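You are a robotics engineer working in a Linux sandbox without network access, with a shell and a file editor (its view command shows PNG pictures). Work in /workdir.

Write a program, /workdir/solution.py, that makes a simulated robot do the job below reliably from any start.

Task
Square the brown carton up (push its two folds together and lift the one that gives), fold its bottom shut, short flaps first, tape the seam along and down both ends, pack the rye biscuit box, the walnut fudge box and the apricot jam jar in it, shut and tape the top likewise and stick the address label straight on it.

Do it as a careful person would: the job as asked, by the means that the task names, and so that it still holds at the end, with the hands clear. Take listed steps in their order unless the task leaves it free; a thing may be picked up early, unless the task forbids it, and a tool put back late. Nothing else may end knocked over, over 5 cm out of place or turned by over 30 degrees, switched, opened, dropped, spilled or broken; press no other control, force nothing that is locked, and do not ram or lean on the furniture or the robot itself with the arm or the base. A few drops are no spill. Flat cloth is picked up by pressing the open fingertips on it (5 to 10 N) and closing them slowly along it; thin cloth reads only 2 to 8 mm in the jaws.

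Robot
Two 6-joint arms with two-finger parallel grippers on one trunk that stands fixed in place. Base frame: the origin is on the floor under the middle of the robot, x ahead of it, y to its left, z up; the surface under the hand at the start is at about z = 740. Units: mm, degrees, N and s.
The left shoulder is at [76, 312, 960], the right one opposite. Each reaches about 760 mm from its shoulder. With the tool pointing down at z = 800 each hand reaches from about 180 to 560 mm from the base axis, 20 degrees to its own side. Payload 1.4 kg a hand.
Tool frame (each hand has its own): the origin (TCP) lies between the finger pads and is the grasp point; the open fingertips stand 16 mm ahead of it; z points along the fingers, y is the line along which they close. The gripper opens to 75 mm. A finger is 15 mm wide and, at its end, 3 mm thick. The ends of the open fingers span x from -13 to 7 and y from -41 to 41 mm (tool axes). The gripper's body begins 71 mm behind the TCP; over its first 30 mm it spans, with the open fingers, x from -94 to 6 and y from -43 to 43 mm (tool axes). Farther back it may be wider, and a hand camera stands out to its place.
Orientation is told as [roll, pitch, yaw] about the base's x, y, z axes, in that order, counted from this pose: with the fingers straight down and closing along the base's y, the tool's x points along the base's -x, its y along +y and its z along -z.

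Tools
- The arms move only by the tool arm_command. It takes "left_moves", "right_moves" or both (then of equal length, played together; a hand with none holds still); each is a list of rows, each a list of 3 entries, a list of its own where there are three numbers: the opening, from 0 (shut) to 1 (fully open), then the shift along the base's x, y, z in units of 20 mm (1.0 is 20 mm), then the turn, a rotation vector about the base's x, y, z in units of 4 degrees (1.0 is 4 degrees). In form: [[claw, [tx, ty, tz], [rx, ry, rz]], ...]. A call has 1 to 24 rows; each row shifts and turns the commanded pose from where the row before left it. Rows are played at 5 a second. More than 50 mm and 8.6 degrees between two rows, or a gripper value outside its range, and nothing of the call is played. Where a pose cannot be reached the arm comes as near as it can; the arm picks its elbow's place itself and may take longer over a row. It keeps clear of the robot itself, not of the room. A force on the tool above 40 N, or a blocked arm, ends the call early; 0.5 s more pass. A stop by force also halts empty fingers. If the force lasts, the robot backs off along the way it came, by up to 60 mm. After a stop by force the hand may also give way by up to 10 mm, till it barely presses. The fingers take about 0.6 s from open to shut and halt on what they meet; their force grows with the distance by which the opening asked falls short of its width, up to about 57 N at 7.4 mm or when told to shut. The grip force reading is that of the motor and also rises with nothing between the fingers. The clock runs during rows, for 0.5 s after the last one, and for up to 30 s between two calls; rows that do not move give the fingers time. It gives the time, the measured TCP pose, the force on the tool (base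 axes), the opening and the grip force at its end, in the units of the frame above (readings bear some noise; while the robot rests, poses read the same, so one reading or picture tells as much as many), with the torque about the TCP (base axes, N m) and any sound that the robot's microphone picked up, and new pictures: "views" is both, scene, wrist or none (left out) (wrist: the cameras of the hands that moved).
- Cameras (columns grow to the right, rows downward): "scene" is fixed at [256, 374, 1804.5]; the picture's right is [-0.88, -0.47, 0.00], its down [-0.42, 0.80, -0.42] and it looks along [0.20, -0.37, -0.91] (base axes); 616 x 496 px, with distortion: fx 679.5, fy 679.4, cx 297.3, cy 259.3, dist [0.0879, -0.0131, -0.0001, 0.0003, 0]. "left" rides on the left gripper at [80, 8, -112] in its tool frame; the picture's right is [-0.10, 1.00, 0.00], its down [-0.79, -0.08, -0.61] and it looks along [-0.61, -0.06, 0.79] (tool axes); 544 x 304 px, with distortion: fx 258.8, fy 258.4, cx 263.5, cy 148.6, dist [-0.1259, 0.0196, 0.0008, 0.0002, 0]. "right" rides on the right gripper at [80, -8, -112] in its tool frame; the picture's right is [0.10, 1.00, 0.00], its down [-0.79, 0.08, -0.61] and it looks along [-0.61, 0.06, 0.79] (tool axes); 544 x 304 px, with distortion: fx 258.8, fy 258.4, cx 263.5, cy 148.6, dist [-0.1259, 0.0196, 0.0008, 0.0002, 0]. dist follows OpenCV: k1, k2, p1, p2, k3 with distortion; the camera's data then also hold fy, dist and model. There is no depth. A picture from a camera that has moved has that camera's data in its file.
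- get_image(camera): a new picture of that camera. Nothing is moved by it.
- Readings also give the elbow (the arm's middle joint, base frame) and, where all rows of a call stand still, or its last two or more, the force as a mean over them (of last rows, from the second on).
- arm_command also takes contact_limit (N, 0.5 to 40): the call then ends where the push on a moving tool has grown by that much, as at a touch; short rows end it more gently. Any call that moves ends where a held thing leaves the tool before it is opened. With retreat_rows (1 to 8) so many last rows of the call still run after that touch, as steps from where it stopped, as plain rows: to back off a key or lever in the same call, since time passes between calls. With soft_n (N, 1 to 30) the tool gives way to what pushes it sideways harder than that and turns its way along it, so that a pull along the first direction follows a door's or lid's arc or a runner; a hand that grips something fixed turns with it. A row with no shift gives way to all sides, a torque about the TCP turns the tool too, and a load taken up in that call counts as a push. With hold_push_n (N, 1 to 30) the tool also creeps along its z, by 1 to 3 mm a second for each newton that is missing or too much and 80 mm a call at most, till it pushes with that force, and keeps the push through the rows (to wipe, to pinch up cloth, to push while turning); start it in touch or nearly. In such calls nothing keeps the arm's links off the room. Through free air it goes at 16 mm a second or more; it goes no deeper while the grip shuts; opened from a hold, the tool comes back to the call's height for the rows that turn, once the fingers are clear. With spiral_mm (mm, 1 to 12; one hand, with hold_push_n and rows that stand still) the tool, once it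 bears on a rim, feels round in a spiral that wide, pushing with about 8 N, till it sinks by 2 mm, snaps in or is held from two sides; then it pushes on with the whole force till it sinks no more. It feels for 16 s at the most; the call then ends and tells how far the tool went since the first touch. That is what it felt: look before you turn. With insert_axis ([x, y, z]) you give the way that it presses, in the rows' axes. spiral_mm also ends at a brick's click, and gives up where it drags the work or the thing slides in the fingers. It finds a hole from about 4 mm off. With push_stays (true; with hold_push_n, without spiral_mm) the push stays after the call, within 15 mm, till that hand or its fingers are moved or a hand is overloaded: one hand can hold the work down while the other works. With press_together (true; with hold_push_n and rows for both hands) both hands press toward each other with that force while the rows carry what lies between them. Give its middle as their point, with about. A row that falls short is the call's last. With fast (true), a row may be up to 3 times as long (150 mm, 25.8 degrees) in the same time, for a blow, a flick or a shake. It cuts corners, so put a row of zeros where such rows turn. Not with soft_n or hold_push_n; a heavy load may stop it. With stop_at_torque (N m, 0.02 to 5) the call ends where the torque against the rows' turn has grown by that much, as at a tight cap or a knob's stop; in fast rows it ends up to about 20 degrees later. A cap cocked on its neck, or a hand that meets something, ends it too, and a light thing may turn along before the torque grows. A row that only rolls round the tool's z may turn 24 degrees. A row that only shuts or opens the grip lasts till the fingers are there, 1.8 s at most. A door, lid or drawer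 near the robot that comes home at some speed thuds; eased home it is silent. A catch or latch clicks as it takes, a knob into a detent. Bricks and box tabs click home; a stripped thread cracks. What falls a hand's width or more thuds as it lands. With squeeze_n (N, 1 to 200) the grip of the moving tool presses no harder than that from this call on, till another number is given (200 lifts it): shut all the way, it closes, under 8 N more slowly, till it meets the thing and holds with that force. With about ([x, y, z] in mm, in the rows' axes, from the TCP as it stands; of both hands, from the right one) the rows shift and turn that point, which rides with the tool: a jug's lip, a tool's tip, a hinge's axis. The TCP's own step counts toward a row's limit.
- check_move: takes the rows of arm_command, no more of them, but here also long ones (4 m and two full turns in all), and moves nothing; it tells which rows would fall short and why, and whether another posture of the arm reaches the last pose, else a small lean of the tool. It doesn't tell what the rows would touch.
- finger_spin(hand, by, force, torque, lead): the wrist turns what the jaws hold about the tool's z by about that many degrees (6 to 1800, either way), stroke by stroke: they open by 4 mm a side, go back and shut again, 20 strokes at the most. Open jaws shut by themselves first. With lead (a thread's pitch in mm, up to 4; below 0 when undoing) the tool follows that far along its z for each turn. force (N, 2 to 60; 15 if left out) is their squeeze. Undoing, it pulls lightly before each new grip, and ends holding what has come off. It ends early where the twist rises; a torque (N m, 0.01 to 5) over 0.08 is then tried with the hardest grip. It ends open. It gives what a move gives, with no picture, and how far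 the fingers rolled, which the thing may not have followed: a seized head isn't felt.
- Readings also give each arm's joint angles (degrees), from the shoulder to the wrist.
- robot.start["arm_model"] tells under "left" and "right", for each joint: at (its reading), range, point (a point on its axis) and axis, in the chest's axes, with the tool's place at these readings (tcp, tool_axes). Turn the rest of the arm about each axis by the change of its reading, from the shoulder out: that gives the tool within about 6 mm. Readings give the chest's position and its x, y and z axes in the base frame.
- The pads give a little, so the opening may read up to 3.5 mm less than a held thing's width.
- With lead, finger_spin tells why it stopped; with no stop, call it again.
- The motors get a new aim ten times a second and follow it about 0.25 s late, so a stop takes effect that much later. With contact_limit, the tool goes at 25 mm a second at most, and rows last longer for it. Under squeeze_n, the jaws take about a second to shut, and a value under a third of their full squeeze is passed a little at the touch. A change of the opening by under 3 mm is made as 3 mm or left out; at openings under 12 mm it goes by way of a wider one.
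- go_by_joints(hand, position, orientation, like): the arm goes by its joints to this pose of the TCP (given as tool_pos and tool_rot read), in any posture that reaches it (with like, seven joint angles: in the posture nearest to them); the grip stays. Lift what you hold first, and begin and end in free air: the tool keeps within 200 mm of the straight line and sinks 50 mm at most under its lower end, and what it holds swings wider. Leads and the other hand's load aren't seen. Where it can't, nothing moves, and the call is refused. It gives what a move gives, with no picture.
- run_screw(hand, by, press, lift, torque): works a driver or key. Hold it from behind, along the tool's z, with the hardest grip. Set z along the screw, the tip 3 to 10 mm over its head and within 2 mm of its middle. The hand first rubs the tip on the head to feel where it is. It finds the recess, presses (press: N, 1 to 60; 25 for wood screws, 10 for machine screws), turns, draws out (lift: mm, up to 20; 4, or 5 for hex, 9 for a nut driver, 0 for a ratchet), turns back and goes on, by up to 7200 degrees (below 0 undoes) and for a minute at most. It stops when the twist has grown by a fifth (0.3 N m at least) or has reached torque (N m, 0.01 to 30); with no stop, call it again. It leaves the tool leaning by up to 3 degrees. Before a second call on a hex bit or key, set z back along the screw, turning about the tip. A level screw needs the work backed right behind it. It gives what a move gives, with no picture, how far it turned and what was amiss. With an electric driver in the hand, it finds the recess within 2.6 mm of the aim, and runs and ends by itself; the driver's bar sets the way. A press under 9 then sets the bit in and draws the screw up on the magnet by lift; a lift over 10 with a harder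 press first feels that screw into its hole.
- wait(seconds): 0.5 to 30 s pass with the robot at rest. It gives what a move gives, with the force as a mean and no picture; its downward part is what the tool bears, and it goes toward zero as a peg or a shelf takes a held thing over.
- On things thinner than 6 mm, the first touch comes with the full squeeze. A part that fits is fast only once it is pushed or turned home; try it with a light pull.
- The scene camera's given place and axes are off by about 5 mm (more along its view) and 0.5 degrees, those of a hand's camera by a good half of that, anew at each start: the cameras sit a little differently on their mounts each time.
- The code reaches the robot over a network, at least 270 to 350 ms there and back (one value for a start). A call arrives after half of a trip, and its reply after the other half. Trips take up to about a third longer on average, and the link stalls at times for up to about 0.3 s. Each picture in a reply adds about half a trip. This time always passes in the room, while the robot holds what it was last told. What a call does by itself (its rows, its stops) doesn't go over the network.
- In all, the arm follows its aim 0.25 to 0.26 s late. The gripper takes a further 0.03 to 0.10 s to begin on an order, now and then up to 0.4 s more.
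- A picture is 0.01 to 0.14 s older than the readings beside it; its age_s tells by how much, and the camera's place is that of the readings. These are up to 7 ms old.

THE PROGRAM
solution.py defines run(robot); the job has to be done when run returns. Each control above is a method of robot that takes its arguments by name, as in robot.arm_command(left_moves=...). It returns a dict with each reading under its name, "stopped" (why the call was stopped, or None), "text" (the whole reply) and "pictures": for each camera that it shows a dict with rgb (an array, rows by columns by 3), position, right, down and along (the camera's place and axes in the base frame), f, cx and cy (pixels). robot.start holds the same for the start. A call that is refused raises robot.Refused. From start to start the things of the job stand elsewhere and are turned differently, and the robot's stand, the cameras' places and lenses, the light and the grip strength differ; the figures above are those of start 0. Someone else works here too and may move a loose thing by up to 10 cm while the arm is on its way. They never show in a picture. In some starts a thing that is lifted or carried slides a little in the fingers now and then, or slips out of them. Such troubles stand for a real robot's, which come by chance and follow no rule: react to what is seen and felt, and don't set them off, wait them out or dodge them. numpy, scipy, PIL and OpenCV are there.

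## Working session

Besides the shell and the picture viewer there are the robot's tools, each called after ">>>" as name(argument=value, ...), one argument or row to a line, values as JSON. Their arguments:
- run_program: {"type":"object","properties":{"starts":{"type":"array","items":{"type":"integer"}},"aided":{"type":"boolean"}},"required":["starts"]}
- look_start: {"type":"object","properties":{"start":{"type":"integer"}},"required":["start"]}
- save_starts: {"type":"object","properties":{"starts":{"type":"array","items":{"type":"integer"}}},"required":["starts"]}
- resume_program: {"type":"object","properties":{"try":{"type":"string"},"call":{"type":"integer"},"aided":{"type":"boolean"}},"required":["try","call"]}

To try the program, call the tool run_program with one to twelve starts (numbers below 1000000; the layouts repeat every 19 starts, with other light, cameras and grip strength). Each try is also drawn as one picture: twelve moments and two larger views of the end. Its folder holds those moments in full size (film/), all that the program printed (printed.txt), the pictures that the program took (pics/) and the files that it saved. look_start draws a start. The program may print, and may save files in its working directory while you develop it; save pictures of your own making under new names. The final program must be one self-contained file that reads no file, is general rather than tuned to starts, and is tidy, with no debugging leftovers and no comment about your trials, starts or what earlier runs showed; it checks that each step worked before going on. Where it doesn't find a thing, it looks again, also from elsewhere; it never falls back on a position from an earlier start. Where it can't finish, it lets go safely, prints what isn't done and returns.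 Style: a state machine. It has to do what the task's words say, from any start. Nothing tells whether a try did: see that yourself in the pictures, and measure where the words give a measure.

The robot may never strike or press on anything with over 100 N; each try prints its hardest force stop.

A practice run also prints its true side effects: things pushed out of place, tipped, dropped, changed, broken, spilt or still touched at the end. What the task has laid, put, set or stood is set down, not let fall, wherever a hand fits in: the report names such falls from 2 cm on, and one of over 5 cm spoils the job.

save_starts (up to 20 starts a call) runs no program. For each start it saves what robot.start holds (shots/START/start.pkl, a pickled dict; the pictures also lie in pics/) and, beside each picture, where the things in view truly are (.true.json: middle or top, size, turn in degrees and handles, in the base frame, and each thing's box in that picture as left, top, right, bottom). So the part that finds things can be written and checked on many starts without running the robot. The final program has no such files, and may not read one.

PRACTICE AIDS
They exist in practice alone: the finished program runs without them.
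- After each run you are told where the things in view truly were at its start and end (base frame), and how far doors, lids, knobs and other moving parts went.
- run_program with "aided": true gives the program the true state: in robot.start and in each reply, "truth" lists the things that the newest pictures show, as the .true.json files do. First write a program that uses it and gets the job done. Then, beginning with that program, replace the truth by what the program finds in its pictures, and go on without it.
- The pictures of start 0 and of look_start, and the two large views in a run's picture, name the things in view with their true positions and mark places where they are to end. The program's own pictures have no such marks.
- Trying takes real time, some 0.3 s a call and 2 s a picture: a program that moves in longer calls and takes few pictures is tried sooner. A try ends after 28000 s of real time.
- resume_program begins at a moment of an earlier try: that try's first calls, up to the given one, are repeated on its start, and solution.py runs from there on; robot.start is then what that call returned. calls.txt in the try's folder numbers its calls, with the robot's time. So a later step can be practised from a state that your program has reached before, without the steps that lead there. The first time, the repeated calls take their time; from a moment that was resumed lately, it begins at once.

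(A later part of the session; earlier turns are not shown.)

```bash
cd /workdir; cat dev/col.py dev/fold.py dev/pinch.py dev/gun.py dev/flap.py; cat solution.py; cat dev/p.py dev/cam.py dev/lay.py
```

```text
from srch import *
from scipy.spatial import cKDTree
def cloud(h,g,skip=0):
    P={}; f=[]
    for z in np.r_[16:-72:-5.8]:
        if 16-z<skip: continue
        x0=np.interp(-z,[-16,42,65],[-13,-80,-94]); th=3+(16-z)*.27
        for x in np.linspace(x0,7,max(2,int((7-x0)/8))):
            for s in (1,-1): f+=[(x,s*g*37.5,z),(x,s*(g*37.5+th),z)]
    P['finger']=np.array(f)
    P['body']=np.array([(x,y,z) for x in np.linspace(-94,6,11) for y in np.linspace(-45,45,11) for z in (-71,-88)]+[(x,y,z) for x in (-90,-75) for y in (-20,0,20) for z in (-100,-115)])
    P['neck']=np.array([(-44+32*np.cos(a),32*np.sin(a),z) for a in np.arange(0,6.28,.4) for z in range(-96,-205,-12)])
    s=SIDE[h]
    P['stalk']=np.array([(x,8*s+a,-112+c) for x in range(-10,75,8) for a in (-5,5) for c in (-5,5)])
    P['cam']=np.array([(80+a,8*s+b,-112+c) for a in (-15,0,15) for b in (-12,0,12) for c in (-15,0,15)])
    return P
def hand(h,p,R,g=0,skip=0):
    P={k:p+v@R.T for k,v in cloud(h,g or 0,skip).items()}; r=ik(h,p,R,True)
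    if r is not None:
        k=r[1]; S=np.array([v for v in np.vstack([np.eye(3),-np.eye(3)])]+[U([a,b,c]) for a in (1,-1) for b in (1,-1) for c in (1,-1)])
        P['wrist']=np.vstack([k['w']+(k['j4']-k['w'])*t+36*S for t in np.linspace(0,1,5)])
        P['fore']=np.vstack([k['j4']+(k['el']-k['j4'])*t+34*S for t in np.linspace(0,1,14)])
    return P
def slab(o,u,v,th=3.5):
    """plate with corner o and edges u, v"""
    return o+u/2+v/2,np.c_[U(u),U(v),U(np.cross(u,v))],V(np.linalg.norm(u)/2,np.linalg.norm(v)/2,th/2)
def carton(C,a,f=(0,0,0,0),low=740):
    """C: middle of the rim at the long hinges; a: toward the near short wall; flaps near, far, left, right"""
    d=rot(Z,-90)@a; B={}
    for (k,n,t,D_,L,dz),A in zip((('N',a,d,101,148,-4),('F',-a,d,101,148,-4),('L',d,a,77,200,0),('R',-d,a,77,200,0)),f):
        H=C+n*D_+Z*dz; B['w'+k]=slab(H-t*L/2,t*L,Z*(low-H[2]))
        if A is not None: B['f'+k]=slab(H-t*L/2,t*L,arc(H,n,A,75,0)-H)
    return B
def dist(P,b):
    d=np.abs((P-b[0])@b[1])-b[2]; return (np.linalg.norm(np.maximum(d,0),axis=1)+np.minimum(d.max(1),0)).min()
def clear(P,B,lim=12,no=()):
    o=sorted((dist(v,b),k,n) for k,v in P.items() for n,b in B.items() if (k,n) not in no and n not in no)
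    return ' '.join(f'{k}-{n}:{d:.0f}' for d,k,n in o[:4] if d<lim)
def apart(A,B):
    o=min((cKDTree(v).query(w)[0].min(),k,n) for k,v in A.items() for n,w in B.items()); return f'{o[1]}/{o[2]}:{o[0]:.0f}'
def az(t): return V(np.cos(np.radians(t)),np.sin(np.radians(t)),0)
def dirn(t,pitch): return az(t)*np.cos(np.radians(pitch))-Z*np.sin(np.radians(pitch))
def Q(h,p,R,*_):
    q=ik(h,p,R); return 'NONE' if q is None else I(q)+f'm{margin(h,p,R):.0f}'
class Trim:
    """follows paths with the joints' give made up for"""
    def __init__(s,b): s.b=b; s.e={h:np.zeros(3) for h in HANDS}
    def path(s,gain=.8,lim=28,axes=(1,1,0),**W):
        kw={k:W.pop(k) for k in list(W) if k not in HANDS}
        r=s.b.path(**{h:[(w[0]+s.e[h],*w[1:]) for w in x] for h,x in W.items()},**kw)
        for h,x in W.items():
            e=s.e[h]+gain*(x[-1][0]-s.b.pos(h))*axes; s.e[h]=e*min(1,lim/max(np.linalg.norm(e),1e-6))
        return r
def where(b):
    b.img(); b.angles(); C,a,th=box(b); return C,a,rot(Z,-90)@a,np.degrees(np.arctan2(a[1],a[0]))

def guard(b,tr):
    n=max(len(v) for v in tr.values()); w=(1e9,)
    for i in list(range(0,n,2))+[n-1]:
        H={h:np.vstack(list(hand(h,*(tr[h][min(i,len(tr[h])-1)] if h in tr else (*b.cmd[h],b.grip[h]))).values()))[::2] for h in HANDS}
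        w=min(w,(cKDTree(H['left']).query(H['right'],distance_upper_bound=40)[0].min(),i))
    if w[0]<22: print(f'  [{b.n+1}] hands {w[0]:.0f} apart in row {w[1]}/{n}')
    if w[0]<4: raise SystemExit
Bot.guard=guard
def roller(b):
    """true roller centre and gun axes"""
    g=b.T['red tape gun']; Rg=b.ori('right')@D.T@rot(Z,180).T; c=V(*g['centre']); u=U(V(*g['handles'][0])-c); w=U(Rg@V(-94,-17,0)); n=np.cross(w,u)
    Rg=rm(np.degrees(n))@Rg; return c+Rg@V(141.5,-50.5,0),Rg
def strained(h,p,R,loads):
    q=ik(h,p,R); J=fk(h,q)[2]
    F=sum(f for f,_ in loads); T=sum(np.cross(at-p,f) for f,at in loads)
    return fk(h,q+np.degrees((J[:3].T@F+J[3:].T@T)/1000/KP))[:2]
class Gun:
    def __init__(s,b,C,a):
        s.b=b; s.C=C; s.a=a; s.d=rot(Z,-90)@a; s.M=np.c_[a,s.d,Z]; s.e=b.S.get('ge',np.zeros(3)); s.dR=b.S.get('gR',np.eye(3))
    def pose(s,x,z,al,fa=0,fz=0,o=0):
        P=s.C+s.a*x+Z*z+s.d*o; g=G(s.a,al); p,R=tool(s.a,P,al)
        p,R=strained('right',p,R,[(s.a*fa+Z*fz,P),(4.5*Z,P+g@V(-120,45,0))])
        return P+s.e+s.dR@(p-P),s.dR@R,0
    def st(s,tag=''):
        b=s.b; b.img(); o,Rg=roller(b); al=np.degrees(np.arctan2(-Rg[:,0]@s.a,-Rg[2,0]))
        print(b.n,tag,I((o-s.C)@s.M),'al %.0f'%al,I(rv(Rg@G(s.a,al).T)@s.M),'F',I(b.F('right')@s.M),I(b.F('left')@s.M),'box',I((box(b)[0]-s.C)@s.M) if 'brown carton' in b.fresh else ''); return o,Rg
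    def learn(s,x,z,al,n=2):
        for k in range(n):
            s.b.go(right=s.pose(x,z,al),v=15); o,Rg=s.st('learn')
            s.e=s.e+s.C+s.a*x+Z*z-o; s.dR=G(s.a,al)@Rg.T@s.dR; s.b.S.update(ge=s.e,gR=s.dR)
    def run(s,W,**kw):
        for w in W: s.b.go(right=s.pose(*w),**{'v':7,'w':3,**kw}); s.st(str(w))
def forkR(G0,d,th,off,F,phi=30,W=0):
    y=rot(d,th)@np.cross(Z,d); z=d*np.cos(np.radians(phi))+np.cross(y,d)*np.sin(np.radians(phi)); R=frame(z,y=y)
    t=G0-d*(79+off); p=t-R@V(-13,0,16)
    return (*strained('right',p,R,[(d*F+Z*W,t)]),1)
def forkL(G0,d,off,F,W=0):
    a=np.cross(Z,d); R=frame(-d*.66-Z*.48-a*.58,y=d+Z*-.6); t=G0+d*(79+off); p=t-R@V(7,-3,16)
    return (*strained('left',p,R,[(-d*F+Z*W,t)]),0)
def corner(R,n,g=0):
    """the fingertip corner that leads along n (tool axes)"""
    m=R.T@n; return V(7 if m[0]>0 else -13,(3+37.5*g)*np.sign(m[1]),16)
def pivot(G0,d,off,F,W=0):
    a=np.cross(Z,d); o={}
    for h,n,R in (('left',-d,frame(-d*.66-Z*.48-a*.58,y=d+Z*-.6)),('right',d,frame(d*.8-Z*.5+a*.3,y=a))):
        t=G0-n*(79+off); o[h]=(*strained(h,t-R@corner(R,n),R,[(n*F+Z*W,t)]),0)
    return o
def inpose(C,a,s,o,z,pitch,tilt=0):
    """left hand over/in the carton: along the seam, tilted sideways (+: fingers point to +d)"""
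    d=rot(Z,-90)@a; R=frame(-a*np.cos(np.radians(pitch))-Z*np.sin(np.radians(pitch)),y=d)
    return V(C[0],C[1],z)+a*s+d*o,rot(a,-tilt*np.sign(np.cross(a,Z)@d))@R
def pickpose(c,t,pitch,back,z):
    """left hand pointing along azimuth t, on a thing at c, 'back' mm past its middle"""
    return V(c[0],c[1],z)+az(t)*back,frame(dirn(t,pitch),y=az(t+90))
from col import *
class Box:
    """rim frame: s along the seam (toward the near end), o across (toward the left flap), z above the long hinges"""
    def __init__(k,C,T): k.C=V(*C); k.T=T; k.a=az(T); k.d=az(T-90); k.M=np.c_[k.a,k.d,Z]
    def at(k,s,o,z): return k.C+k.M@[s,o,z]
    def vec(k,s,o,z): return k.M@[s,o,z]
    def flap(k,name,A,r,t,off=2):
        """point on the outer face of a flap and the push that folds it"""
        n,e,D_,dz={'N':(k.a,k.d,101,-4),'F':(-k.a,k.d,101,-4),'L':(k.d,k.a,77,0),'R':(-k.d,k.a,77,0)}[name]
        A=np.radians(A); u=Z*np.cos(A)-n*np.sin(A); w=n*np.cos(A)+Z*np.sin(A)
        return k.C+n*D_+Z*dz+e*t+u*r+w*off,-w
def touch(h,t,R,n,g=0,F=None,pt=None):
    p=t-R@(corner(R,n,g) if pt is None else pt)
    return (*(strained(h,p,R,[(F,t)]) if F is not None else (p,R)),g,p)
def crease(A,r): return np.interp(A,[-1,0,12,100],[0,0,340,420])/r
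def pN(k,A,off=2,r=None,ff=1):
    r=r or np.interp(A,[50,90],[61,50]); t,n=k.flap('N',A,r,np.interp(A,[45,80],[-5,16]),off); R=rot(k.a,np.interp(A,[30,80],[0,6]))@frame(dirn(k.T+180,np.interp(A,[15,45,85],[22,32,44])),y=k.d); return touch('left',t,R,n,0,n*crease(A,r)*ff)
def RF(k,roll,pitch=70): return rot(np.cross(k.a,Z),roll)@frame(dirn(k.T-90,pitch),y=k.a)
def pF(k,A,off=2,r=60,ff=1):
    t,n=k.flap('F',A,r,np.interp(A,[35,70],[-5,-32]),off); R=RF(k,np.interp(A,[0,60],[12,20]),np.interp(A,[0,40,90],[42,50,67])); sg=np.sign(R[:,1]@k.a)
    return touch('right',t,R,n,1,n*crease(A,r)*ff,V(7,-sg*37.5,16))
def pFork(k,z,roll=0,F=(0,0,0),o=-36):
    R=RF(k,roll); sg=np.sign(R[:,1]@k.a); t=k.at(-38.5,o,z); p=t-R@V(7,-sg*38.5,16)
    return (*strained('right',p,R,[(k.vec(*F),k.at(0,o,z))]),1,p)
def pL(k,A,off=2,r=58,s=62,ff=1,F=(0,0,0)):
    t,n=k.flap('L',A,r,s,off); R=frame(k.vec(-.62,-.55,-.58),y=k.vec(0,.8,-.6)); return touch('left',t,R,n,0,n*crease(A,r)*ff+k.vec(*F))
def pR(k,A,off=2,r=60,s=0,ff=1,F=(0,0,0)):
    t,n=k.flap('R',A,r,s,off); R=rot(np.cross(k.a,Z),15)@frame(dirn(k.T-90,np.interp(A,[15,45,90],[18,32,52])),y=k.a); return touch('right',t,R,n,0,n*crease(A,r)*ff+k.vec(*F))
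def pHold(k,z,F=0,s=80,o=0,g=.8,pit=52):
    R=frame(dirn(k.T+180,pit),y=k.d); t=k.at(s,o,z); p=t-R@V(7,0,16); return (*strained('left',p,R,[(-Z*F,t)]),g,p)
def spread(k,long,w,z,f=0):
    """both closed hands inside, bearing outward on the top edges of two facing flaps; w: outward of the hinges"""
    if long: W=(('left',k.at(15,77+w,z),rot(k.a,18)@frame(dirn(k.T+180,58),y=k.d),k.d,V(-3,11,-12)),('right',k.at(15,-77-w,z),frame(dirn(k.T-90,52),y=k.a),-k.d,V(7,0,-12)))
    else: W=(('left',k.at(101+w,-10,z-4),frame(dirn(k.T+180,65),y=k.d),k.a,V(7,0,-12)),('right',k.at(-101-w,-10,z-4),frame(dirn(k.T-100,50),y=k.a),-k.a,V(-3,11,-12)))
    o={}
    for h,t,R,n,pt in W:
        pt=pt*[1,np.sign(R[:,1]@n),1]; o[h]=(*strained(h,t-R@pt,R,[(n*f,t)]),0)
    return o
def pPinch(k,A,pit,back=0,g=0,dz=-5,s=88,r=54):
    M=rot(k.a,PS*A); R=M@frame(dirn(k.T+180,pit),y=k.d); p=k.at(s,77,dz)+M@Z*r-R[:,2]*back; return p,R,g,p
PS=-1
def chk(tag,k,f,L,R,no=()):
    B=carton(k.C,k.a,f); HL=hand('left',*L[:3],skip=8); HR=hand('right',*R[:3],skip=8)
    print(tag,Q('left',*L),Q('right',*R),apart(HL,HR),'|',clear(HL,B,6,no),'|',clear(HR,B,6,no))
class Follow:
    """paths whose ends are checked against the readings; what is missing is added to the next ones"""
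    def __init__(s,b): s.b=b; s.e={h:np.zeros(3) for h in HANDS}
    def path(s,gain=.6,lim=16,**W):
        kw={k:W.pop(k) for k in list(W) if k not in HANDS}
        r=s.b.path(**{h:[(w[0]+s.e[h],*w[1:3]) for w in x] for h,x in W.items()},**kw)
        for h,x in W.items():
            e=s.e[h]+gain*(x[-1][3]-s.b.pos(h)); s.e[h]=e*min(1,lim/max(np.linalg.norm(e),1e-6))
        return r
if __name__=='__main__':
  for C,T in (((420,10,922),150),):
    k=Box(C,T)
    for lg in (1,0):
        for w,z in ((-8,115),(-8,80),(0,75),(40,64)):
            P=spread(k,lg,w,z); A=-32 if w>10 else 0; chk(f'sp{lg},{w},{z}',k,(0,0,A,A) if lg else (A,A,0,0),P['left'],P['right'])
    for A,B in ((0,0),(30,30),(50,40),(65,48),(80,55),(95,62),(95,75),(95,90)): chk(f'S{A},{B}',k,(A,B,-10,-10),pN(k,A,ff=0),pF(k,B,ff=0))
    chk('fork',k,(95,95,-10,-10),pN(k,95,r=35,ff=0),pFork(k,-6,8)); chk('fork',k,(95,95,-10,-10),pN(k,95,ff=0),pFork(k,-6,8))
    for A in (0,30,60,90): chk(f'L{A}',k,(95,95,A,0),pL(k,A,ff=0),pFork(k,-8))
    for A in (0,45,90): chk(f'R{A}',k,(90,90,90,A),pL(k,90,ff=0),pR(k,A,ff=0))
    chk('hold',k,(90,90,47,90),pHold(k,55),pR(k,90,ff=0)); chk('hold',k,(90,90,90,90),pHold(k,2),pR(k,90,ff=0))
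def give(h,p,R,t,F):
    s,Rs=strained(h,p,R,[(F,t)]); return -(s+Rs@R.T@(t-p)-t)
from gun import *
def hold(H,az,a,sg,r=52):
    d=rot(Z,az)@X; u=-d*np.cos(np.radians(a))+Z*np.sin(np.radians(a))
    return H+u*r,frame(-u,x=sg*np.cross(Z,d))
if __name__=='__main__':
  for sg in (1,-1):
    for H,az,a,r in ((V(298,-139,893),0,45,100),(V(298,-139,893),0,45,52),(V(298,-139,893),0,60,52),(V(360,-100,893),0,35,100),(V(360,-100,893),0,35,52),(V(330,-100,1000),0,70,52),(V(330,-100,1000),60,70,52),(V(380,-80,977),60,70,52),(V(440,25,921),60,75,52),(V(440,25,921),60,90,52)):
        print(sg,H,az,a,r,ik('right',*hold(H,az,a,sg,r)))
from lib import *
D=rpy(0,0,0)
def G(t,al):
    a=np.radians(al); gx=-t*np.sin(a)-Z*np.cos(a); gz=np.cross(Z,t); return np.c_[gx,np.cross(gz,gx),gz]
def tool(t,P,al): g=G(t,al); return P+g@V(-175,33.5,-5),g@rot(Z,180)@D
def lookat(h,eye,target,roll=0):
    """tool pose that puts the hand camera at eye looking at target"""
    s=SIDE[h]; cp=V(80,8*s,-112); al=V(-.61,-.06*s,.79); al/=np.linalg.norm(al); rt=V(-.1*s,1,0); rt-=al*(rt@al); rt/=np.linalg.norm(rt); C=np.c_[rt,np.cross(al,rt),al]
    d=V(*target)-eye; d/=np.linalg.norm(d); best=None
    for r in range(0,360,10):
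        x=np.cross(d,Z+.01); x=rot(d,r)@x/np.linalg.norm(x); R=np.c_[x,np.cross(d,x),d]@C.T; p=eye-R@cp
        m=min(margin(h,p,R),15)+ (p[2]-eye[2])*.05
        if best is None or m>best[0]: best=(m,p,R)
    return best[1:]
def pics(run='last',n=6,cols=2,scale=1.0):
    import glob
    from sheet import sheet
    run=sorted(glob.glob('/workdir/runs/*'))[-1] if run=='last' else glob.glob(f'/workdir/runs/{run}*')[0]
    sheet(sorted(glob.glob(run+'/pics/*.png'))[-n:],'/workdir/v/a.png',cols,scale)
from gun import *
def U(v): v=np.array(v,float); return v/np.linalg.norm(v)
def lean(v):
    """tool pointing down, leaned so that it points along v"""
    v=U(v); a=np.cross(-Z,v); n=np.linalg.norm(a)
    return D if n<1e-9 else rot(a,np.degrees(np.arctan2(n,-v[2])))@D
def tip(t,R,g=None): return (t-16*R[:,2],R,g)
def arc(H,n,a,r,off=4):
    a=np.radians(a); return H+r*(Z*np.cos(a)-n*np.sin(a))+off*(n*np.cos(a)+Z*np.sin(a))
def fork(n,ln,cam):
    """fingers lean outward (n) by ln, closing axis along the hinge; cam=+1: camera outward"""
    a=np.radians(ln); z=-Z*np.cos(a)-n*np.sin(a); return frame(z,x=cam*(n*np.cos(a)-Z*np.sin(a)))
import sys; sys.path.insert(0,'/workdir/dev')
from fold import *
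def run(robot):
    b=Bot(robot); b.verb=200
    def see():
        b.img(); t=b.T['brown carton']; a=az(t['yaw']); return Box(V(*t['centre'][:2],848)+76*az(t['yaw']-90),t['yaw'])
    def rep(tag):
        n=see(); print(b.n,tag,*[I((b.pos(h)-k.C)@k.M)+'F'+I(b.F(h)@k.M) for h in HANDS],'box',I((n.C-k.C)@k.M),n.T-k.T,*[f"{c}{b.T[x+' top flap']['now']:.0f}" for c,x in zip('NFLR',('right','left','back','front')) if x+' top flap' in b.fresh])
        if np.linalg.norm(n.C-k.C)>28: raise SystemExit
    k=see(); L=pN(k,0,30); R=pF(k,0,22); S=Follow(b)
    b.swing(left=(L[0]+Z*80,pN(k,60)[1],0),right=(R[0]+Z*90,R[1],1)); S.path(left=[L],right=[R],v=15); rep('pre')
    S.path(left=[pN(k,0,0)],right=[pF(k,0,0)],v=6)
    for W in (((7,7),(14,14)),((22,22),(30,30)),((40,35),(50,40)),((65,48),(80,55),(97,62)),((97,75),(97,90))):
        S.path(left=[pN(k,A,0) for A,_ in W],right=[pF(k,B,0) for _,B in W],v=8); rep(str(W[-1]))
    S.path(left=[pN(k,95,0,r=40)],right=[pFork(k,-6,10,(0,0,-6))],v=6); rep('fork')
    L=pN(k,90,25,r=15,ff=0); b.go(left=L,right=pFork(k,-8,0,(0,0,-14)),v=8); rep('fork2')
    L2=pL(k,-13,25); b.path(left=[(k.at(150,20,60),L[1]),(k.at(160,120,80),L2[1]),L2],v=20); rep('preL'); S=Follow(b)
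    S.path(left=[pL(k,-13,0)],v=6)
    for W in ((0,12),(25,40),(55,70),(90,)):
        b.go(right=pFork(k,-8,0,(0,3*np.cos(np.radians(W[-1])),-14))); S.path(left=[pL(k,A,0) for A in W],v=8); rep('L%d'%W[-1])
    b.go(left=pL(k,90,0,F=(0,0,-13)),v=6); rep('anchor'); k=see()
    R=pR(k,-12,25); b.path(right=[pFork(k,40),(k.at(-10,-60,115),RF(k,0,55)),(k.at(0,-150,110),pR(k,60)[1],0),R],v=20); rep('preR')
    S.path(right=[pR(k,-12,0)],v=6)
    for W in ((0,12),(25,40),(55,70),(90,)):
        b.go(left=pL(k,90,0,F=(0,-3*np.cos(np.radians(W[-1])),-13))); S.path(right=[pR(k,A,0) for A in W],v=8); rep('R%d'%W[-1])
    b.go(right=pR(k,90,0,F=(0,0,-6)),v=6)
    b.path(left=[pL(k,60,0,ff=0),pL(k,35,12,ff=0),pHold(k,75,o=15,s=90),pHold(k,45,o=5)],v=15); rep('prehold')
    b.path(left=[pHold(k,20,8),pHold(k,2,18)],v=8); rep('hold')
    b.by('right',Z*90-k.d*40); b.swing(right=(V(330,-400,960),D,1)); rep('held'); b.img('left'); b.wait(.5)
import sys; from gun import pics
pics('last',int(sys.argv[1]),int(sys.argv[2]),float(sys.argv[3]))
import numpy as np, cv2, json
from PIL import Image
class Cam:
    def __init__(s,d,rgb=None):
        s.p=np.array(d['position'],float); s.R=np.c_[d['right'],d['down'],d['along']].astype(float)
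        s.K=np.array([[d['f'],0,d['cx']],[0,d.get('fy',d['f']),d['cy']],[0,0,1.]]); s.D=np.array(d.get('dist',[0]*5),float)
        s.rgb=d['rgb'] if rgb is None else rgb
    @staticmethod
    def load(f): return Cam(json.load(open(f.replace('.png','.json'))),np.array(Image.open(f).convert('RGB')))
    def proj(s,P):
        P=np.asarray(P,float); c=(P-s.p)@s.R; zz=np.maximum(c[...,2],1e-3); x=c[...,0]/zz; y=c[...,1]/zz; r=np.minimum(x*x+y*y,3); k1,k2,p1,p2,k3=s.D
        return np.stack([(x*k+2*p1*x*y+p2*(r+2*x*x))*s.K[0,0]+s.K[0,2],(y*k+2*p2*x*y+p1*(r+2*y*y))*s.K[1,1]+s.K[1,2]],-1)
    def ray(s,uv):
        uv=np.asarray(uv,float); n=cv2.undistortPointsIter(uv.reshape(-1,1,2),s.K,s.D,None,None,(3,30,1e-7)).reshape(-1,2)
        d=np.c_[n,np.ones(len(n))]@s.R.T; return (d/np.linalg.norm(d,axis=1,keepdims=True)).reshape(uv.shape[:-1]+(3,))
    def at(s,uv,z):
        d=s.ray(uv); return s.p+d*((z-s.p[2])/d[...,2])[...,None]
    def plan(s,z,x0,x1,y0,y1,k=1.):
        xs=np.arange(x1,x0,-1/k); ys=np.arange(y1,y0,-1/k)
        P=np.stack([*np.meshgrid(xs,ys,indexing='ij'),np.full((len(xs),len(ys)),z)],-1); uv=s.proj(P).astype(np.float32)
        return cv2.remap(s.rgb,uv[...,0],uv[...,1],cv2.INTER_CUBIC)
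def grid(im,x0,x1,y0,y1,k,step=20):
    im=im.copy(); o=im.copy()
    for x in range(int(np.ceil(x0/step)*step),int(x1),step):
        r=int((x1-x)*k); cv2.line(o,(0,r),(im.shape[1],r),(0,255,255),1); cv2.putText(im,str(x),(2,r-2),0,.35,(255,255,0)); cv2.putText(o,str(x),(2,r-2),0,.35,(255,255,0))
    for y in range(int(np.ceil(y0/step)*step),int(y1),step):
        c=int((y1-y)*k); cv2.line(o,(c,0),(c,im.shape[0]),(0,255,255),1); cv2.putText(im,str(y),(c+2,10),0,.35,(255,255,0)); cv2.putText(o,str(y),(c+2,10),0,.35,(255,255,0))
    return cv2.addWeighted(im,.75,o,.25,0)
import json,glob,numpy as np
def truth(n):
    T={}
    for f in sorted(glob.glob(f'/workdir/shots/{n}/pics/*.true.json')):
        for t in json.load(open(f))['things']: T.setdefault(t['name'].replace('brown carton ',''),t)
    return T
if __name__=='__main__':
  for n in range(19):
    T=truth(n); o=f'{n:2d}'
    for k in ('brown carton','rye biscuit box','walnut fudge box','apricot jam jar','label feeder','red tape gun'):
        t=T.get(k); o+=' | '+(f"{t['centre'][0]:.0f},{t['centre'][1]:.0f},{t['yaw']:.0f}" if t else '-')
    o+=' | '+str([ (k[:7],[round(x) for x in t['centre'][:2]],t['yaw']) for k,t in T.items() if 'leaf' in k or 'board' in k or 'guide' in k])
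    print(o)
```

```bash
cd /workdir; ls runs | tr '\n' ' '; ls runs/078_start7; ls runs/048_start7; cat dev/srch.py; tail -3 runs/078_start7/calls.txt | cut -c1-200
```

```text
002_start7 003_start7 004_start7 005_start7 006_start7 007_start7 008_start7 009_start7 010_start7 011_start7 012_start7 013_start7 014_start7 015_start7 016_start7 017_start7 018_start7 019_start7 020_start7 021_start7 022_start7 023_start7 024_start7 025_start7 026_start7 027_start7 028_start7 029_start7 030_start7 031_start7 032_start7 033_start7 034_start7 035_start7 036_start7 037_start7 038_start7 039_start7 040_start7 041_start7 042_start7 043_start7 044_start7 045_start7 046_start7 047_start7 048_start7 049_start7 050_start7 051_start7 052_start7 053_start7 054_start7 055_start7 056_start7 057_start7 058_start7 059_start7 060_start7 061_start7 062_start7 063_start7 064_start7 065_start7 066_start7 067_start7 068_start7 069_start7 070_start7 071_start7 072_start7 073_start7 074_start7 075_start7 076_start7 077_start7 078_start7 calls.txt
film
film.png
log.jsonl
pics
printed.txt
solution.py
calls.txt
film
film.png
log.jsonl
pics
printed.txt
solution.py
from flap import *
def vik(hand,p,R):
    """vectorised ik: p (...,3), R (...,3,3) -> q (...,6), margin"""
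    s=SIDE[hand]; z=R[...,2]; w=p-166.3*z-44*R[...,0]-[60,300*s,960]
    a=np.arctan2(w[...,1],w[...,0]); u=np.stack([np.cos(a),np.sin(a),0*a],-1); v=np.stack([-np.sin(a),np.cos(a),0*a],-1)
    yaw=np.arcsin(np.clip((z*v).sum(-1),-1,1)); pit=np.arctan2(-z[...,2]+0*a,(z*u).sum(-1))
    e=u*np.cos(pit)[...,None]-Z*np.sin(pit)[...,None]; up=u*np.sin(pit)[...,None]+Z*np.cos(pit)[...,None]
    side=v*np.cos(yaw)[...,None]-e*np.sin(yaw)[...,None]
    roll=np.arctan2((R[...,1]*up).sum(-1),(R[...,1]*side).sum(-1))
    r=np.hypot(w[...,0],w[...,1])-20-74*np.cos(pit); h=w[...,2]+74*np.sin(pit); d=np.maximum(np.hypot(r,h),20)
    A=np.degrees(np.arccos(np.clip((264**2+d*d-FORE**2)/(528*d),-1,1))); B=np.degrees(np.arccos(np.clip((264**2+FORE**2-d*d)/(528*FORE),-1,1)))
    q2=90-np.degrees(np.arctan2(h,r))-A; fp=q2+90-B+FA
    q=np.stack([-s*np.degrees(a),q2,90+fp-q2,np.degrees(pit)-fp,90+s*np.degrees(yaw),-s*np.degrees(roll)],-1)
    m=np.minimum(np.minimum(q-LIM[:,0],LIM[:,1]-q).min(-1),(264+FORE-d)*.6)
    return q,m
def oris(maxtilt=80,step=10,rolls=range(0,360,15)):
    out=[]
    for t in range(0,maxtilt+1,step):
        n=max(1,int(round(360*np.sin(np.radians(t))/step)))
        for k in range(n):
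            a=2*np.pi*k/n; L=lean(-Z*np.cos(np.radians(t))+np.sin(np.radians(t))*V(np.cos(a),np.sin(a),0))
            out+=[L@rot(Z,r) for r in rolls]
    return np.array(out)
O=oris()
def best(h,tips,want,extra=None,mm=8,back=16):
    """one orientation for all tip points, z nearest to want"""
    m=np.min([vik(h,t-back*O[:,:,2],O)[1] for t in tips],0)
    c=np.degrees(np.arccos(np.clip(O[:,:,2]@U(want),-1,1)))+10*np.maximum(mm-m,0)-.2*np.minimum(m,30)
    if extra is not None: c=c+extra(O)
    i=np.argmin(c); return O[i]
if __name__=='__main__':
    R=rpy(20,-30,40); print(ik('right',V(400,-100,900),R),vik('right',V(400,-100,900),R))
    H={'left':V(310,57,918),'right':V(453,-88,918)}; N={'left':V(-.52,.85,0),'right':V(.52,-.85,0)}
    for h in HANDS:
        for A in ([0,30],[30,60],[60,90],[90,125]):
            T=[arc(H[h],N[h],a,58) for a in A]+([arc(H[h],N[h],0,58,30)] if A[0]==0 else []); R=best(h,T,-Z-N[h]*.5); print(h,A,R[:,2]*100,to_rpy(R),ik(h,T[0]-16*R[:,2],R))
def box(b,end='bottom'):
    """centre of the rim, long axis toward the left wall, skew (from truth)"""
    T=b.T; c=T['brown carton']; y=np.radians(c['yaw']); lw=[T[k]['now'] for k in ('left wall','right wall') if k in b.fresh]+[180-T[k]['now'] for k in ('back wall',) if k in b.fresh]
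    th=lw[0] if lw else 90; a=-V(np.cos(y),np.sin(y),0); s=1 if end=='bottom' else -1
    d=rot(Z,-s*(180-th))@a
    C=V(*c['centre'])+76*d; C[2]+=53
    return C,a,th
def plough(H,n,a,pitch=12,ln=-12,off=-10):
    """pose that presses the flap (hinge H, outward n) to angle a with the sloped side of the fingers"""
    t=np.cross(Z,n); t=t*np.sign(t[0]+1e-9)
    R=rot(np.cross(t,Z),pitch)@fork(n,np.interp(a,[50,90],[ln,ln/3]),1)
    back=np.interp(a,[30,65],[28,0]); r=np.interp(a,[55,90,120],[75,62,60])
    e=arc(H,n,a,r,0)+Z*np.interp(a,[60,100],[off,0])-n*0
    return e-R@V(-13-back*.75+np.interp(a,[60,90],[0,8]),0,16-back*.66),R,0
def plough(H,n,a,pitch=12,ln=-12,back=24,off=-9,t=None):
    """pose that presses the flap (hinge H, outward n) to angle a with the sloped side of the fingers"""
    t=np.cross(Z,n); t=t*np.sign(t[0]+1e-9)
    R=rot(np.cross(t,Z),pitch)@fork(n,np.interp(a,[57,100],[ln,0]),1)
    if a<=57: return arc(H,n,a,75,0)+Z*off-R@V(-13-back*.75,0,16-back*.66),R,0
    return arc(H,n,a,75-back,0)+Z*off-R@V(-13,0,16),R,0
def plough(H,n,a,pitch=15,ln=-26,back=18,off=-8,t=None):
    """pose that presses the flap (hinge H, outward n) to angle a with the sloped side of the fingers"""
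    t=np.cross(Z,n); t=t*np.sign(t[0]+1e-9); a1=47-ln
    R=rot(np.cross(t,Z),np.interp(a,[60,110],[pitch,8]))@fork(n,np.interp(a,[a1,110],[ln,-4]),1)
    if a<=a1: return arc(H,n,a,75,0)+Z*off-R@V(-13-back*.75,0,16-back*.66),R,0
    return arc(H,n,a,75-back,0)+Z*off-R@V(-13,0,16),R,0
380 627.1 s arm_command
381 629.0 s arm_command
382 629.3 s get_image
```

View /workdir/start0/pics/000_scene.png

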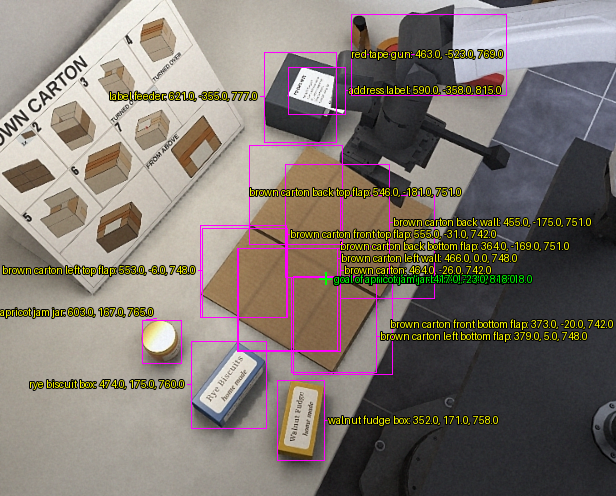

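```bash
cd /workdir; for r in 012 016 019 020 032 033 034 038 046; do echo "#### $r"; tail -n +3 runs/${r}_start7/solution.py; done
```

```text
#### 012
def run(robot):
    b=Bot(robot); b.verb=25; D=rpy(0,0,0)
    b.go(left=(V(359,90,830),D,0),right=(V(359,-190,830),D,0))
    b.go(left=(V(359,90,757),D),right=(V(359,-190,761),D),v=10); b.show()
    b.go(left=(V(335,60,757),D),right=(V(335,-220,761),D),v=8); b.show()
    b.go(left=(V(335,60,830),D),right=(V(335,-220,830),D)); b.img(); b.angles()
    c=V(*b.T['brown carton']['centre']); Y0=c[1]-25
    RL=rpy(-33,0,0); RR=rpy(24,0,0); x=c[0]-15
    tip=lambda t,R: t-R@V(0,0,16)+V(0,Y0,0)
    tl=V(x,140,742); tr=V(x,-240,742)
    b.go(left=(tip(tl+V(0,0,60),RL),RL,0),right=(tip(tr+V(0,0,60),RR),RR,0))
    z={'left':741,'right':742}
    def pose(f,th):
        t=np.radians(th)
        a=V(x,127-f*.15,z['left']+1); c=V(x,-77-150*np.cos(t)+f*.15,z['right']+2+150*np.sin(t)-max(0,th-20)*.2)
        return loaded('left',tip(a,RL),RL,V(0,-f,-f*.15),a+V(0,Y0,0)),loaded('right',tip(c,RR),RR,V(0,f,0),c+V(0,Y0,0))
    def push(L):
        P=[pose(*x) for x in L]; b.path(left=[p[0] for p in P],right=[p[1] for p in P],v=7,w=3); b.img(); b.show(L[-1]); b.angles()
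    b.go(left=(tip(V(x,136,742),RL),RL),right=(tip(V(x,-236,749),RR),RR),v=12); b.show()
    push([(0,2),(10,2)])
    push([(12,5),(12,10),(10,15),(6,22)])
    push([(4,30),(3,45),(2,60)])
    push([(1,75),(1,90)])
    def rel(tag,y=-190):
        p=b.cmd['right'][0]
        b.mv('right',V(x,y+Y0,p[2]),v=8); b.img(); b.angles(tag+' released'); b.wait(10); b.img(); b.angles('10 s')
    push([(0,100)])
    rel('100')
#### 016
def run(robot):
    b=Bot(robot); b.verb=25; D=rpy(0,0,0)
    RL=rpy(-33,0,0); RR=rpy(24,0,0); x=334
    tip=lambda t,R: t-R@V(0,0,16)
    b.show()
    def pose(y1,th,low=12,ins=0):
        t=np.radians(th); u=V(0,-np.cos(t),np.sin(t)); n=V(0,-np.sin(t),-np.cos(t))
        return (tip(V(x,y1+3,748),RL),RL),(tip(V(x,y1-200,742)+u*(150-low)+n*(3-ins),RR),RR)
    b.mv('right',V(x-10,-240,900)); b.mv('left',*pose(112,48)[0])
    b.mv('right',pose(112,48)[1][0]+V(0,-20,0),RR,v=15)
    P=[pose(112-(th-48)/42*120,th) for th in range(48,91,6)]
    b.path(left=[p[0] for p in P],right=[p[1] for p in P],v=8); b.img(); b.show(); b.angles()
    RL2=rpy(-55,0,0)
    b.mv('left',tip(V(x,-5,748),RL2),RL2)
    for th in (100,110,120):
        b.mv('right',*pose(-8,th)[1],v=6); b.img(); b.show(th); b.angles()
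#### 019
def run(robot):
    b=Bot(robot); b.verb=25; D=rpy(0,0,0)
    RL=rpy(-33,0,0); RR=rpy(24,0,0); x=340; G=44
    tip=lambda t,R: t-R@V(0,0,16)
    def pose(y1,th,dz=0):
        t=np.radians(th); c=V(x,y1-200-150*np.cos(t),745+150*np.sin(t)) # top of fold 2
        low=V(0,-3-12/np.tan(t)*0+12*np.cos(t)/np.sin(t),-12+dz)
        return (tip(V(x,y1+3,748),RL),RL),(c+low-RR@V(0,-G/2,16),RR,G/75)
    b.mv('right',V(x-10,-240,900)); b.mv('left',*pose(112,48)[0])
    b.mv('right',pose(112,48)[1][0]+V(0,-10,30),RR,G/75,v=15);b.mv('right',pose(112,48)[1][0]+V(0,-10,0),v=15)
    P=[pose(112-(th-48)/42*120,th) for th in range(48,91,6)]
    b.path(left=[p[0] for p in P],right=[p[1] for p in P],v=8); b.img(); b.show(); b.angles()
    b.mv('right',*pose(-8,100)[1],v=6); b.img(); b.show(); b.angles()
    b.mv('right',*pose(-8,100,-8)[1],v=6); b.img(); b.show(); b.angles()
    b.by('left',V(0,110,50),v=15); b.mv('left',V(x,280,900),D); b.img(); b.angles('left away')
    for top in (130,140,150):
        b.path(right=[pose(-8,t,-8)[1] for t in np.arange(100,top+1,5)],v=8); b.img(); b.show(top,'right'); b.angles()
        b.path(right=[pose(-8,t,-4)[1] for t in range(top,99,-5)],v=8); b.img(); b.angles('back')
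        b.path(right=[pose(-8,t,0)[1] for t in range(100,74,-5)],v=8); b.img(); b.angles('back')
        b.path(right=[pose(-8,t,-8)[1] for t in range(75,101,5)],v=8);
#### 020
def run(robot):
    b=Bot(robot); b.verb=25; D=rpy(0,0,0)
    RL=rpy(-33,0,0); RR=rpy(24,0,0); x=340; G=44; b.grip['right']=G/75
    tip=lambda t,R: t-R@V(0,0,16)
    def pose(th,dz=0,y1=-8):
        t=np.radians(th); c=V(x,y1-200-150*np.cos(t),745+150*np.sin(t)) # top of fold 2
        low=V(0,-3+12*np.cos(t)/np.sin(t),-12+dz)
        return (c+low-RR@V(0,-G/2,16),RR,G/75)
    b.img(); b.angles()
    lo=100
    for hold in (0,0,20,0):
        b.path(right=[pose(t,-8) for t in np.arange(lo,136,5)],v=8); b.img(); b.show(hold,'right'); b.angles()
        if hold: b.wait(hold)
        b.path(right=[pose(t,0) for t in range(135,99,-5)]+[pose(t,3) for t in range(100,69,-5)],v=8); b.img(); b.angles('back')
        b.wait(5); b.img(); b.angles('5 s')
        lo=int(b.T['right wall']['now'])
        b.path(right=[pose(t,3) for t in range(70,lo+1,5)]+[pose(lo+3,-8)],v=8);
#### 032
def run(robot):
    b=Bot(robot); b.verb=200
    b.show(); b.img(); b.angles()
    H=V(298,-139,893)
    b.by('right',V(0,-25,10),v=10); b.by('right',V(0,0,80))
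    p,R=hold(H,0,45,-1)
    b.swing(right=(V(215,-139,975),R,1)) if margin('right',V(215,-139,975),R)>0 else print(ik('right',V(215,-139,975),R))
    b.mv('right',V(222,-139,918)); b.img(); b.angles()
    b.mv('right',V(245,-139,895),v=10); b.mv('right',p,v=10); b.img(); b.angles()
    b.mv('right',g=.5); b.mv('right',g=.25); b.jaw('right',0); b.show(); b.img(); b.angles()
    b.mv('right',*hold(V(320,-120,950),0,60,-1),v=15); b.img(); b.angles()
    b.mv('right',*hold(V(330,-100,1010),0,70,-1),v=15); b.img(); b.angles(); b.show()
    print(b.T['brown carton'],b.T['back bottom flap'])
#### 033
def run(robot):
    b=Bot(robot); b.verb=200; b.grip['right']=0
    az=45; d=rot(Z,az)@X; C=V(430,-20,0); P=C-75*d+V(0,0,740)
    b.mv('right',*hold(P+V(0,0,262)-5*d,az,70,-1),v=15,w=4); b.img(); b.angles(); print(b.T['back bottom flap']['pivot'])
    for ps,a in ((55,72),(65,75),(75,78),(85,80),(92,80)):
        s,c=np.sin(np.radians(ps)),np.cos(np.radians(ps))
        H=P+d*(-181*c+152*s)+Z*(181*s+152*max(c,0)+4)
        print(H,ik('right',*hold(H,az,a,-1)))
        b.mv('right',*hold(H,az,a,-1),v=8); b.img(); b.angles(); print(b.T['back bottom flap']['pivot'])
    b.jaw('right',.5); b.by('right',V(0,0,55)-10*d); b.img(); b.angles()
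#### 034
def run(robot):
    b=Bot(robot); b.verb=200; b.grip['right']=0
    az=45; d=rot(Z,az)@X
    p=b.pos('right'); R=hold(p,az,74,-1)[1]
    b.mv('right',p+d*20-Z*14,R,v=6); b.img(); b.angles(); print(b.T['back bottom flap']['pivot'])
    b.jaw('right',.6); b.img(); b.angles()
    b.mv('right',b.cmd['right'][0]-R[:,2]*50,hold(p,az,62,-1)[1],v=15); b.img(); b.angles()
    b.swing(right=(V(330,-300,1000),rpy(0,-20,0))); b.img(); b.angles()
    for k in ('front','back','left','right'): print(k,b.T.get(k+' bottom flap'))
#### 038
def run(robot):
    b=Bot(robot); b.verb=200; b.grip['right']=0
    b.mv('right',*hold_(V(410,-10,945),0,76),v=12,w=4); b.img(); b.angles()
    p,R=b.cmd['right']
    b.mv('right',p+X*15-Z*20,R,v=6); b.img(); b.angles()
    b.jaw('right',.6)
    b.mv('right',b.cmd['right'][0]-R[:,2]*50,hold_(p,0,62)[1],v=15)
    b.swing(right=(V(330,-300,1000),rpy(0,-20,0))); b.img(); b.angles()
    C,a,th=box(b); print(C,a,th); C[2]=918
    N={'left':a,'right':-a}; H={h:C+101*N[h] for h in HANDS}
    def P(h,a,off=7,r=58): return tip(arc(H[h],N[h],a,r,off),fork(N[h],np.interp(a,[0,60,125],[50,40,15]),1),1)
    for h in HANDS:
        for A in (0,60,125): print(h,A,ik(h,*P(h,A)[:2]))
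    b.swing(left=P('left',0,50),right=P('right',0,50)); b.go(right=P('right',0,25),left=P('left',0,25)); b.img()
    b.go(right=P('right',0),left=P('left',0),v=5); b.img(); b.angles()
    for a0,a1 in ((0,15),(15,30),(30,60),(60,90),(90,110),(110,125)):
        b.path(**{h:[P(h,a) for a in np.arange(a0,a1+1,5)] for h in HANDS},v=10); b.show(a1); b.img(); b.angles()
    b.path(**{h:[P(h,a) for a in np.arange(125,20,-15)] for h in HANDS}); b.go(**{h:P(h,0,25) for h in HANDS}); b.img(); b.angles()
def hold_(H,az,a):
    from pinch import hold
    return hold(H,az,a,-1)
#### 046
from pinch import hold
def run(robot):
    b=Bot(robot); b.verb=200
    H=V(420,23,922)
    b.swing(left=(V(330,280,1010),rpy(0,-20,0)))
    d=rot(Z,15)@X; R=hold(H,15,72,-1)[1]; p=H+Z*55+d*2
    b.swing(right=(V(370,-100,1050),hold(H,15,55,-1)[1],.8)); b.swing(right=(p+Z*45-d*8,hold(H,15,64,-1)[1],.8)); b.mv('right',p,R,v=10); b.mv('right',g=.3); b.jaw('right',0); b.img(); b.angles(); b.show()
    C=V(425,-20,922)
    b.mv('right',C+70*rot(Z,60)@X+Z*53,hold(H,60,74,-1)[1],v=10,w=3); b.img(); b.angles()
    b.jaw('right',.6); p,R=b.cmd['right']; b.mv('right',p-R[:,2]*50,hold(H,60,58,-1)[1],v=15); b.swing(right=(V(330,-280,1030),rpy(0,-30,0),0))
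    b.img(); b.angles(); C,a,th=box(b); d=rot(Z,-90)@a; print(C,a,th)
    N={'left':d,'right':-d}; H={h:C+77*N[h] for h in HANDS}
    def P(h,A,off=3,r=54):
        n=N[h]; t=-a; R=lean(-Z-n*np.tan(np.radians(np.interp(A,[0,30,90],[55,50,35])))+(.6 if h=='left' else .2)*t)
        return tip(arc(H[h],n,A,r,off),R,0)
    for h in HANDS:
        for A in (0,60,90): print(h,A,ik(h,*P(h,A)[:2]))
    b.swing(left=P('left',0,40),right=P('right',0,35)); b.go(right=P('right',0,20),left=P('left',0,20))
    b.go(right=P('right',0),left=P('left',0),v=5); b.img(); b.angles()
    for a0,a1 in ((0,15),(15,30),(30,45),(45,60),(60,80),(80,95)):
        b.path(**{h:[P(h,a) for a in np.arange(a0,a1+1,5)] for h in HANDS},v=10); b.show(a1); b.img(); b.angles()
```

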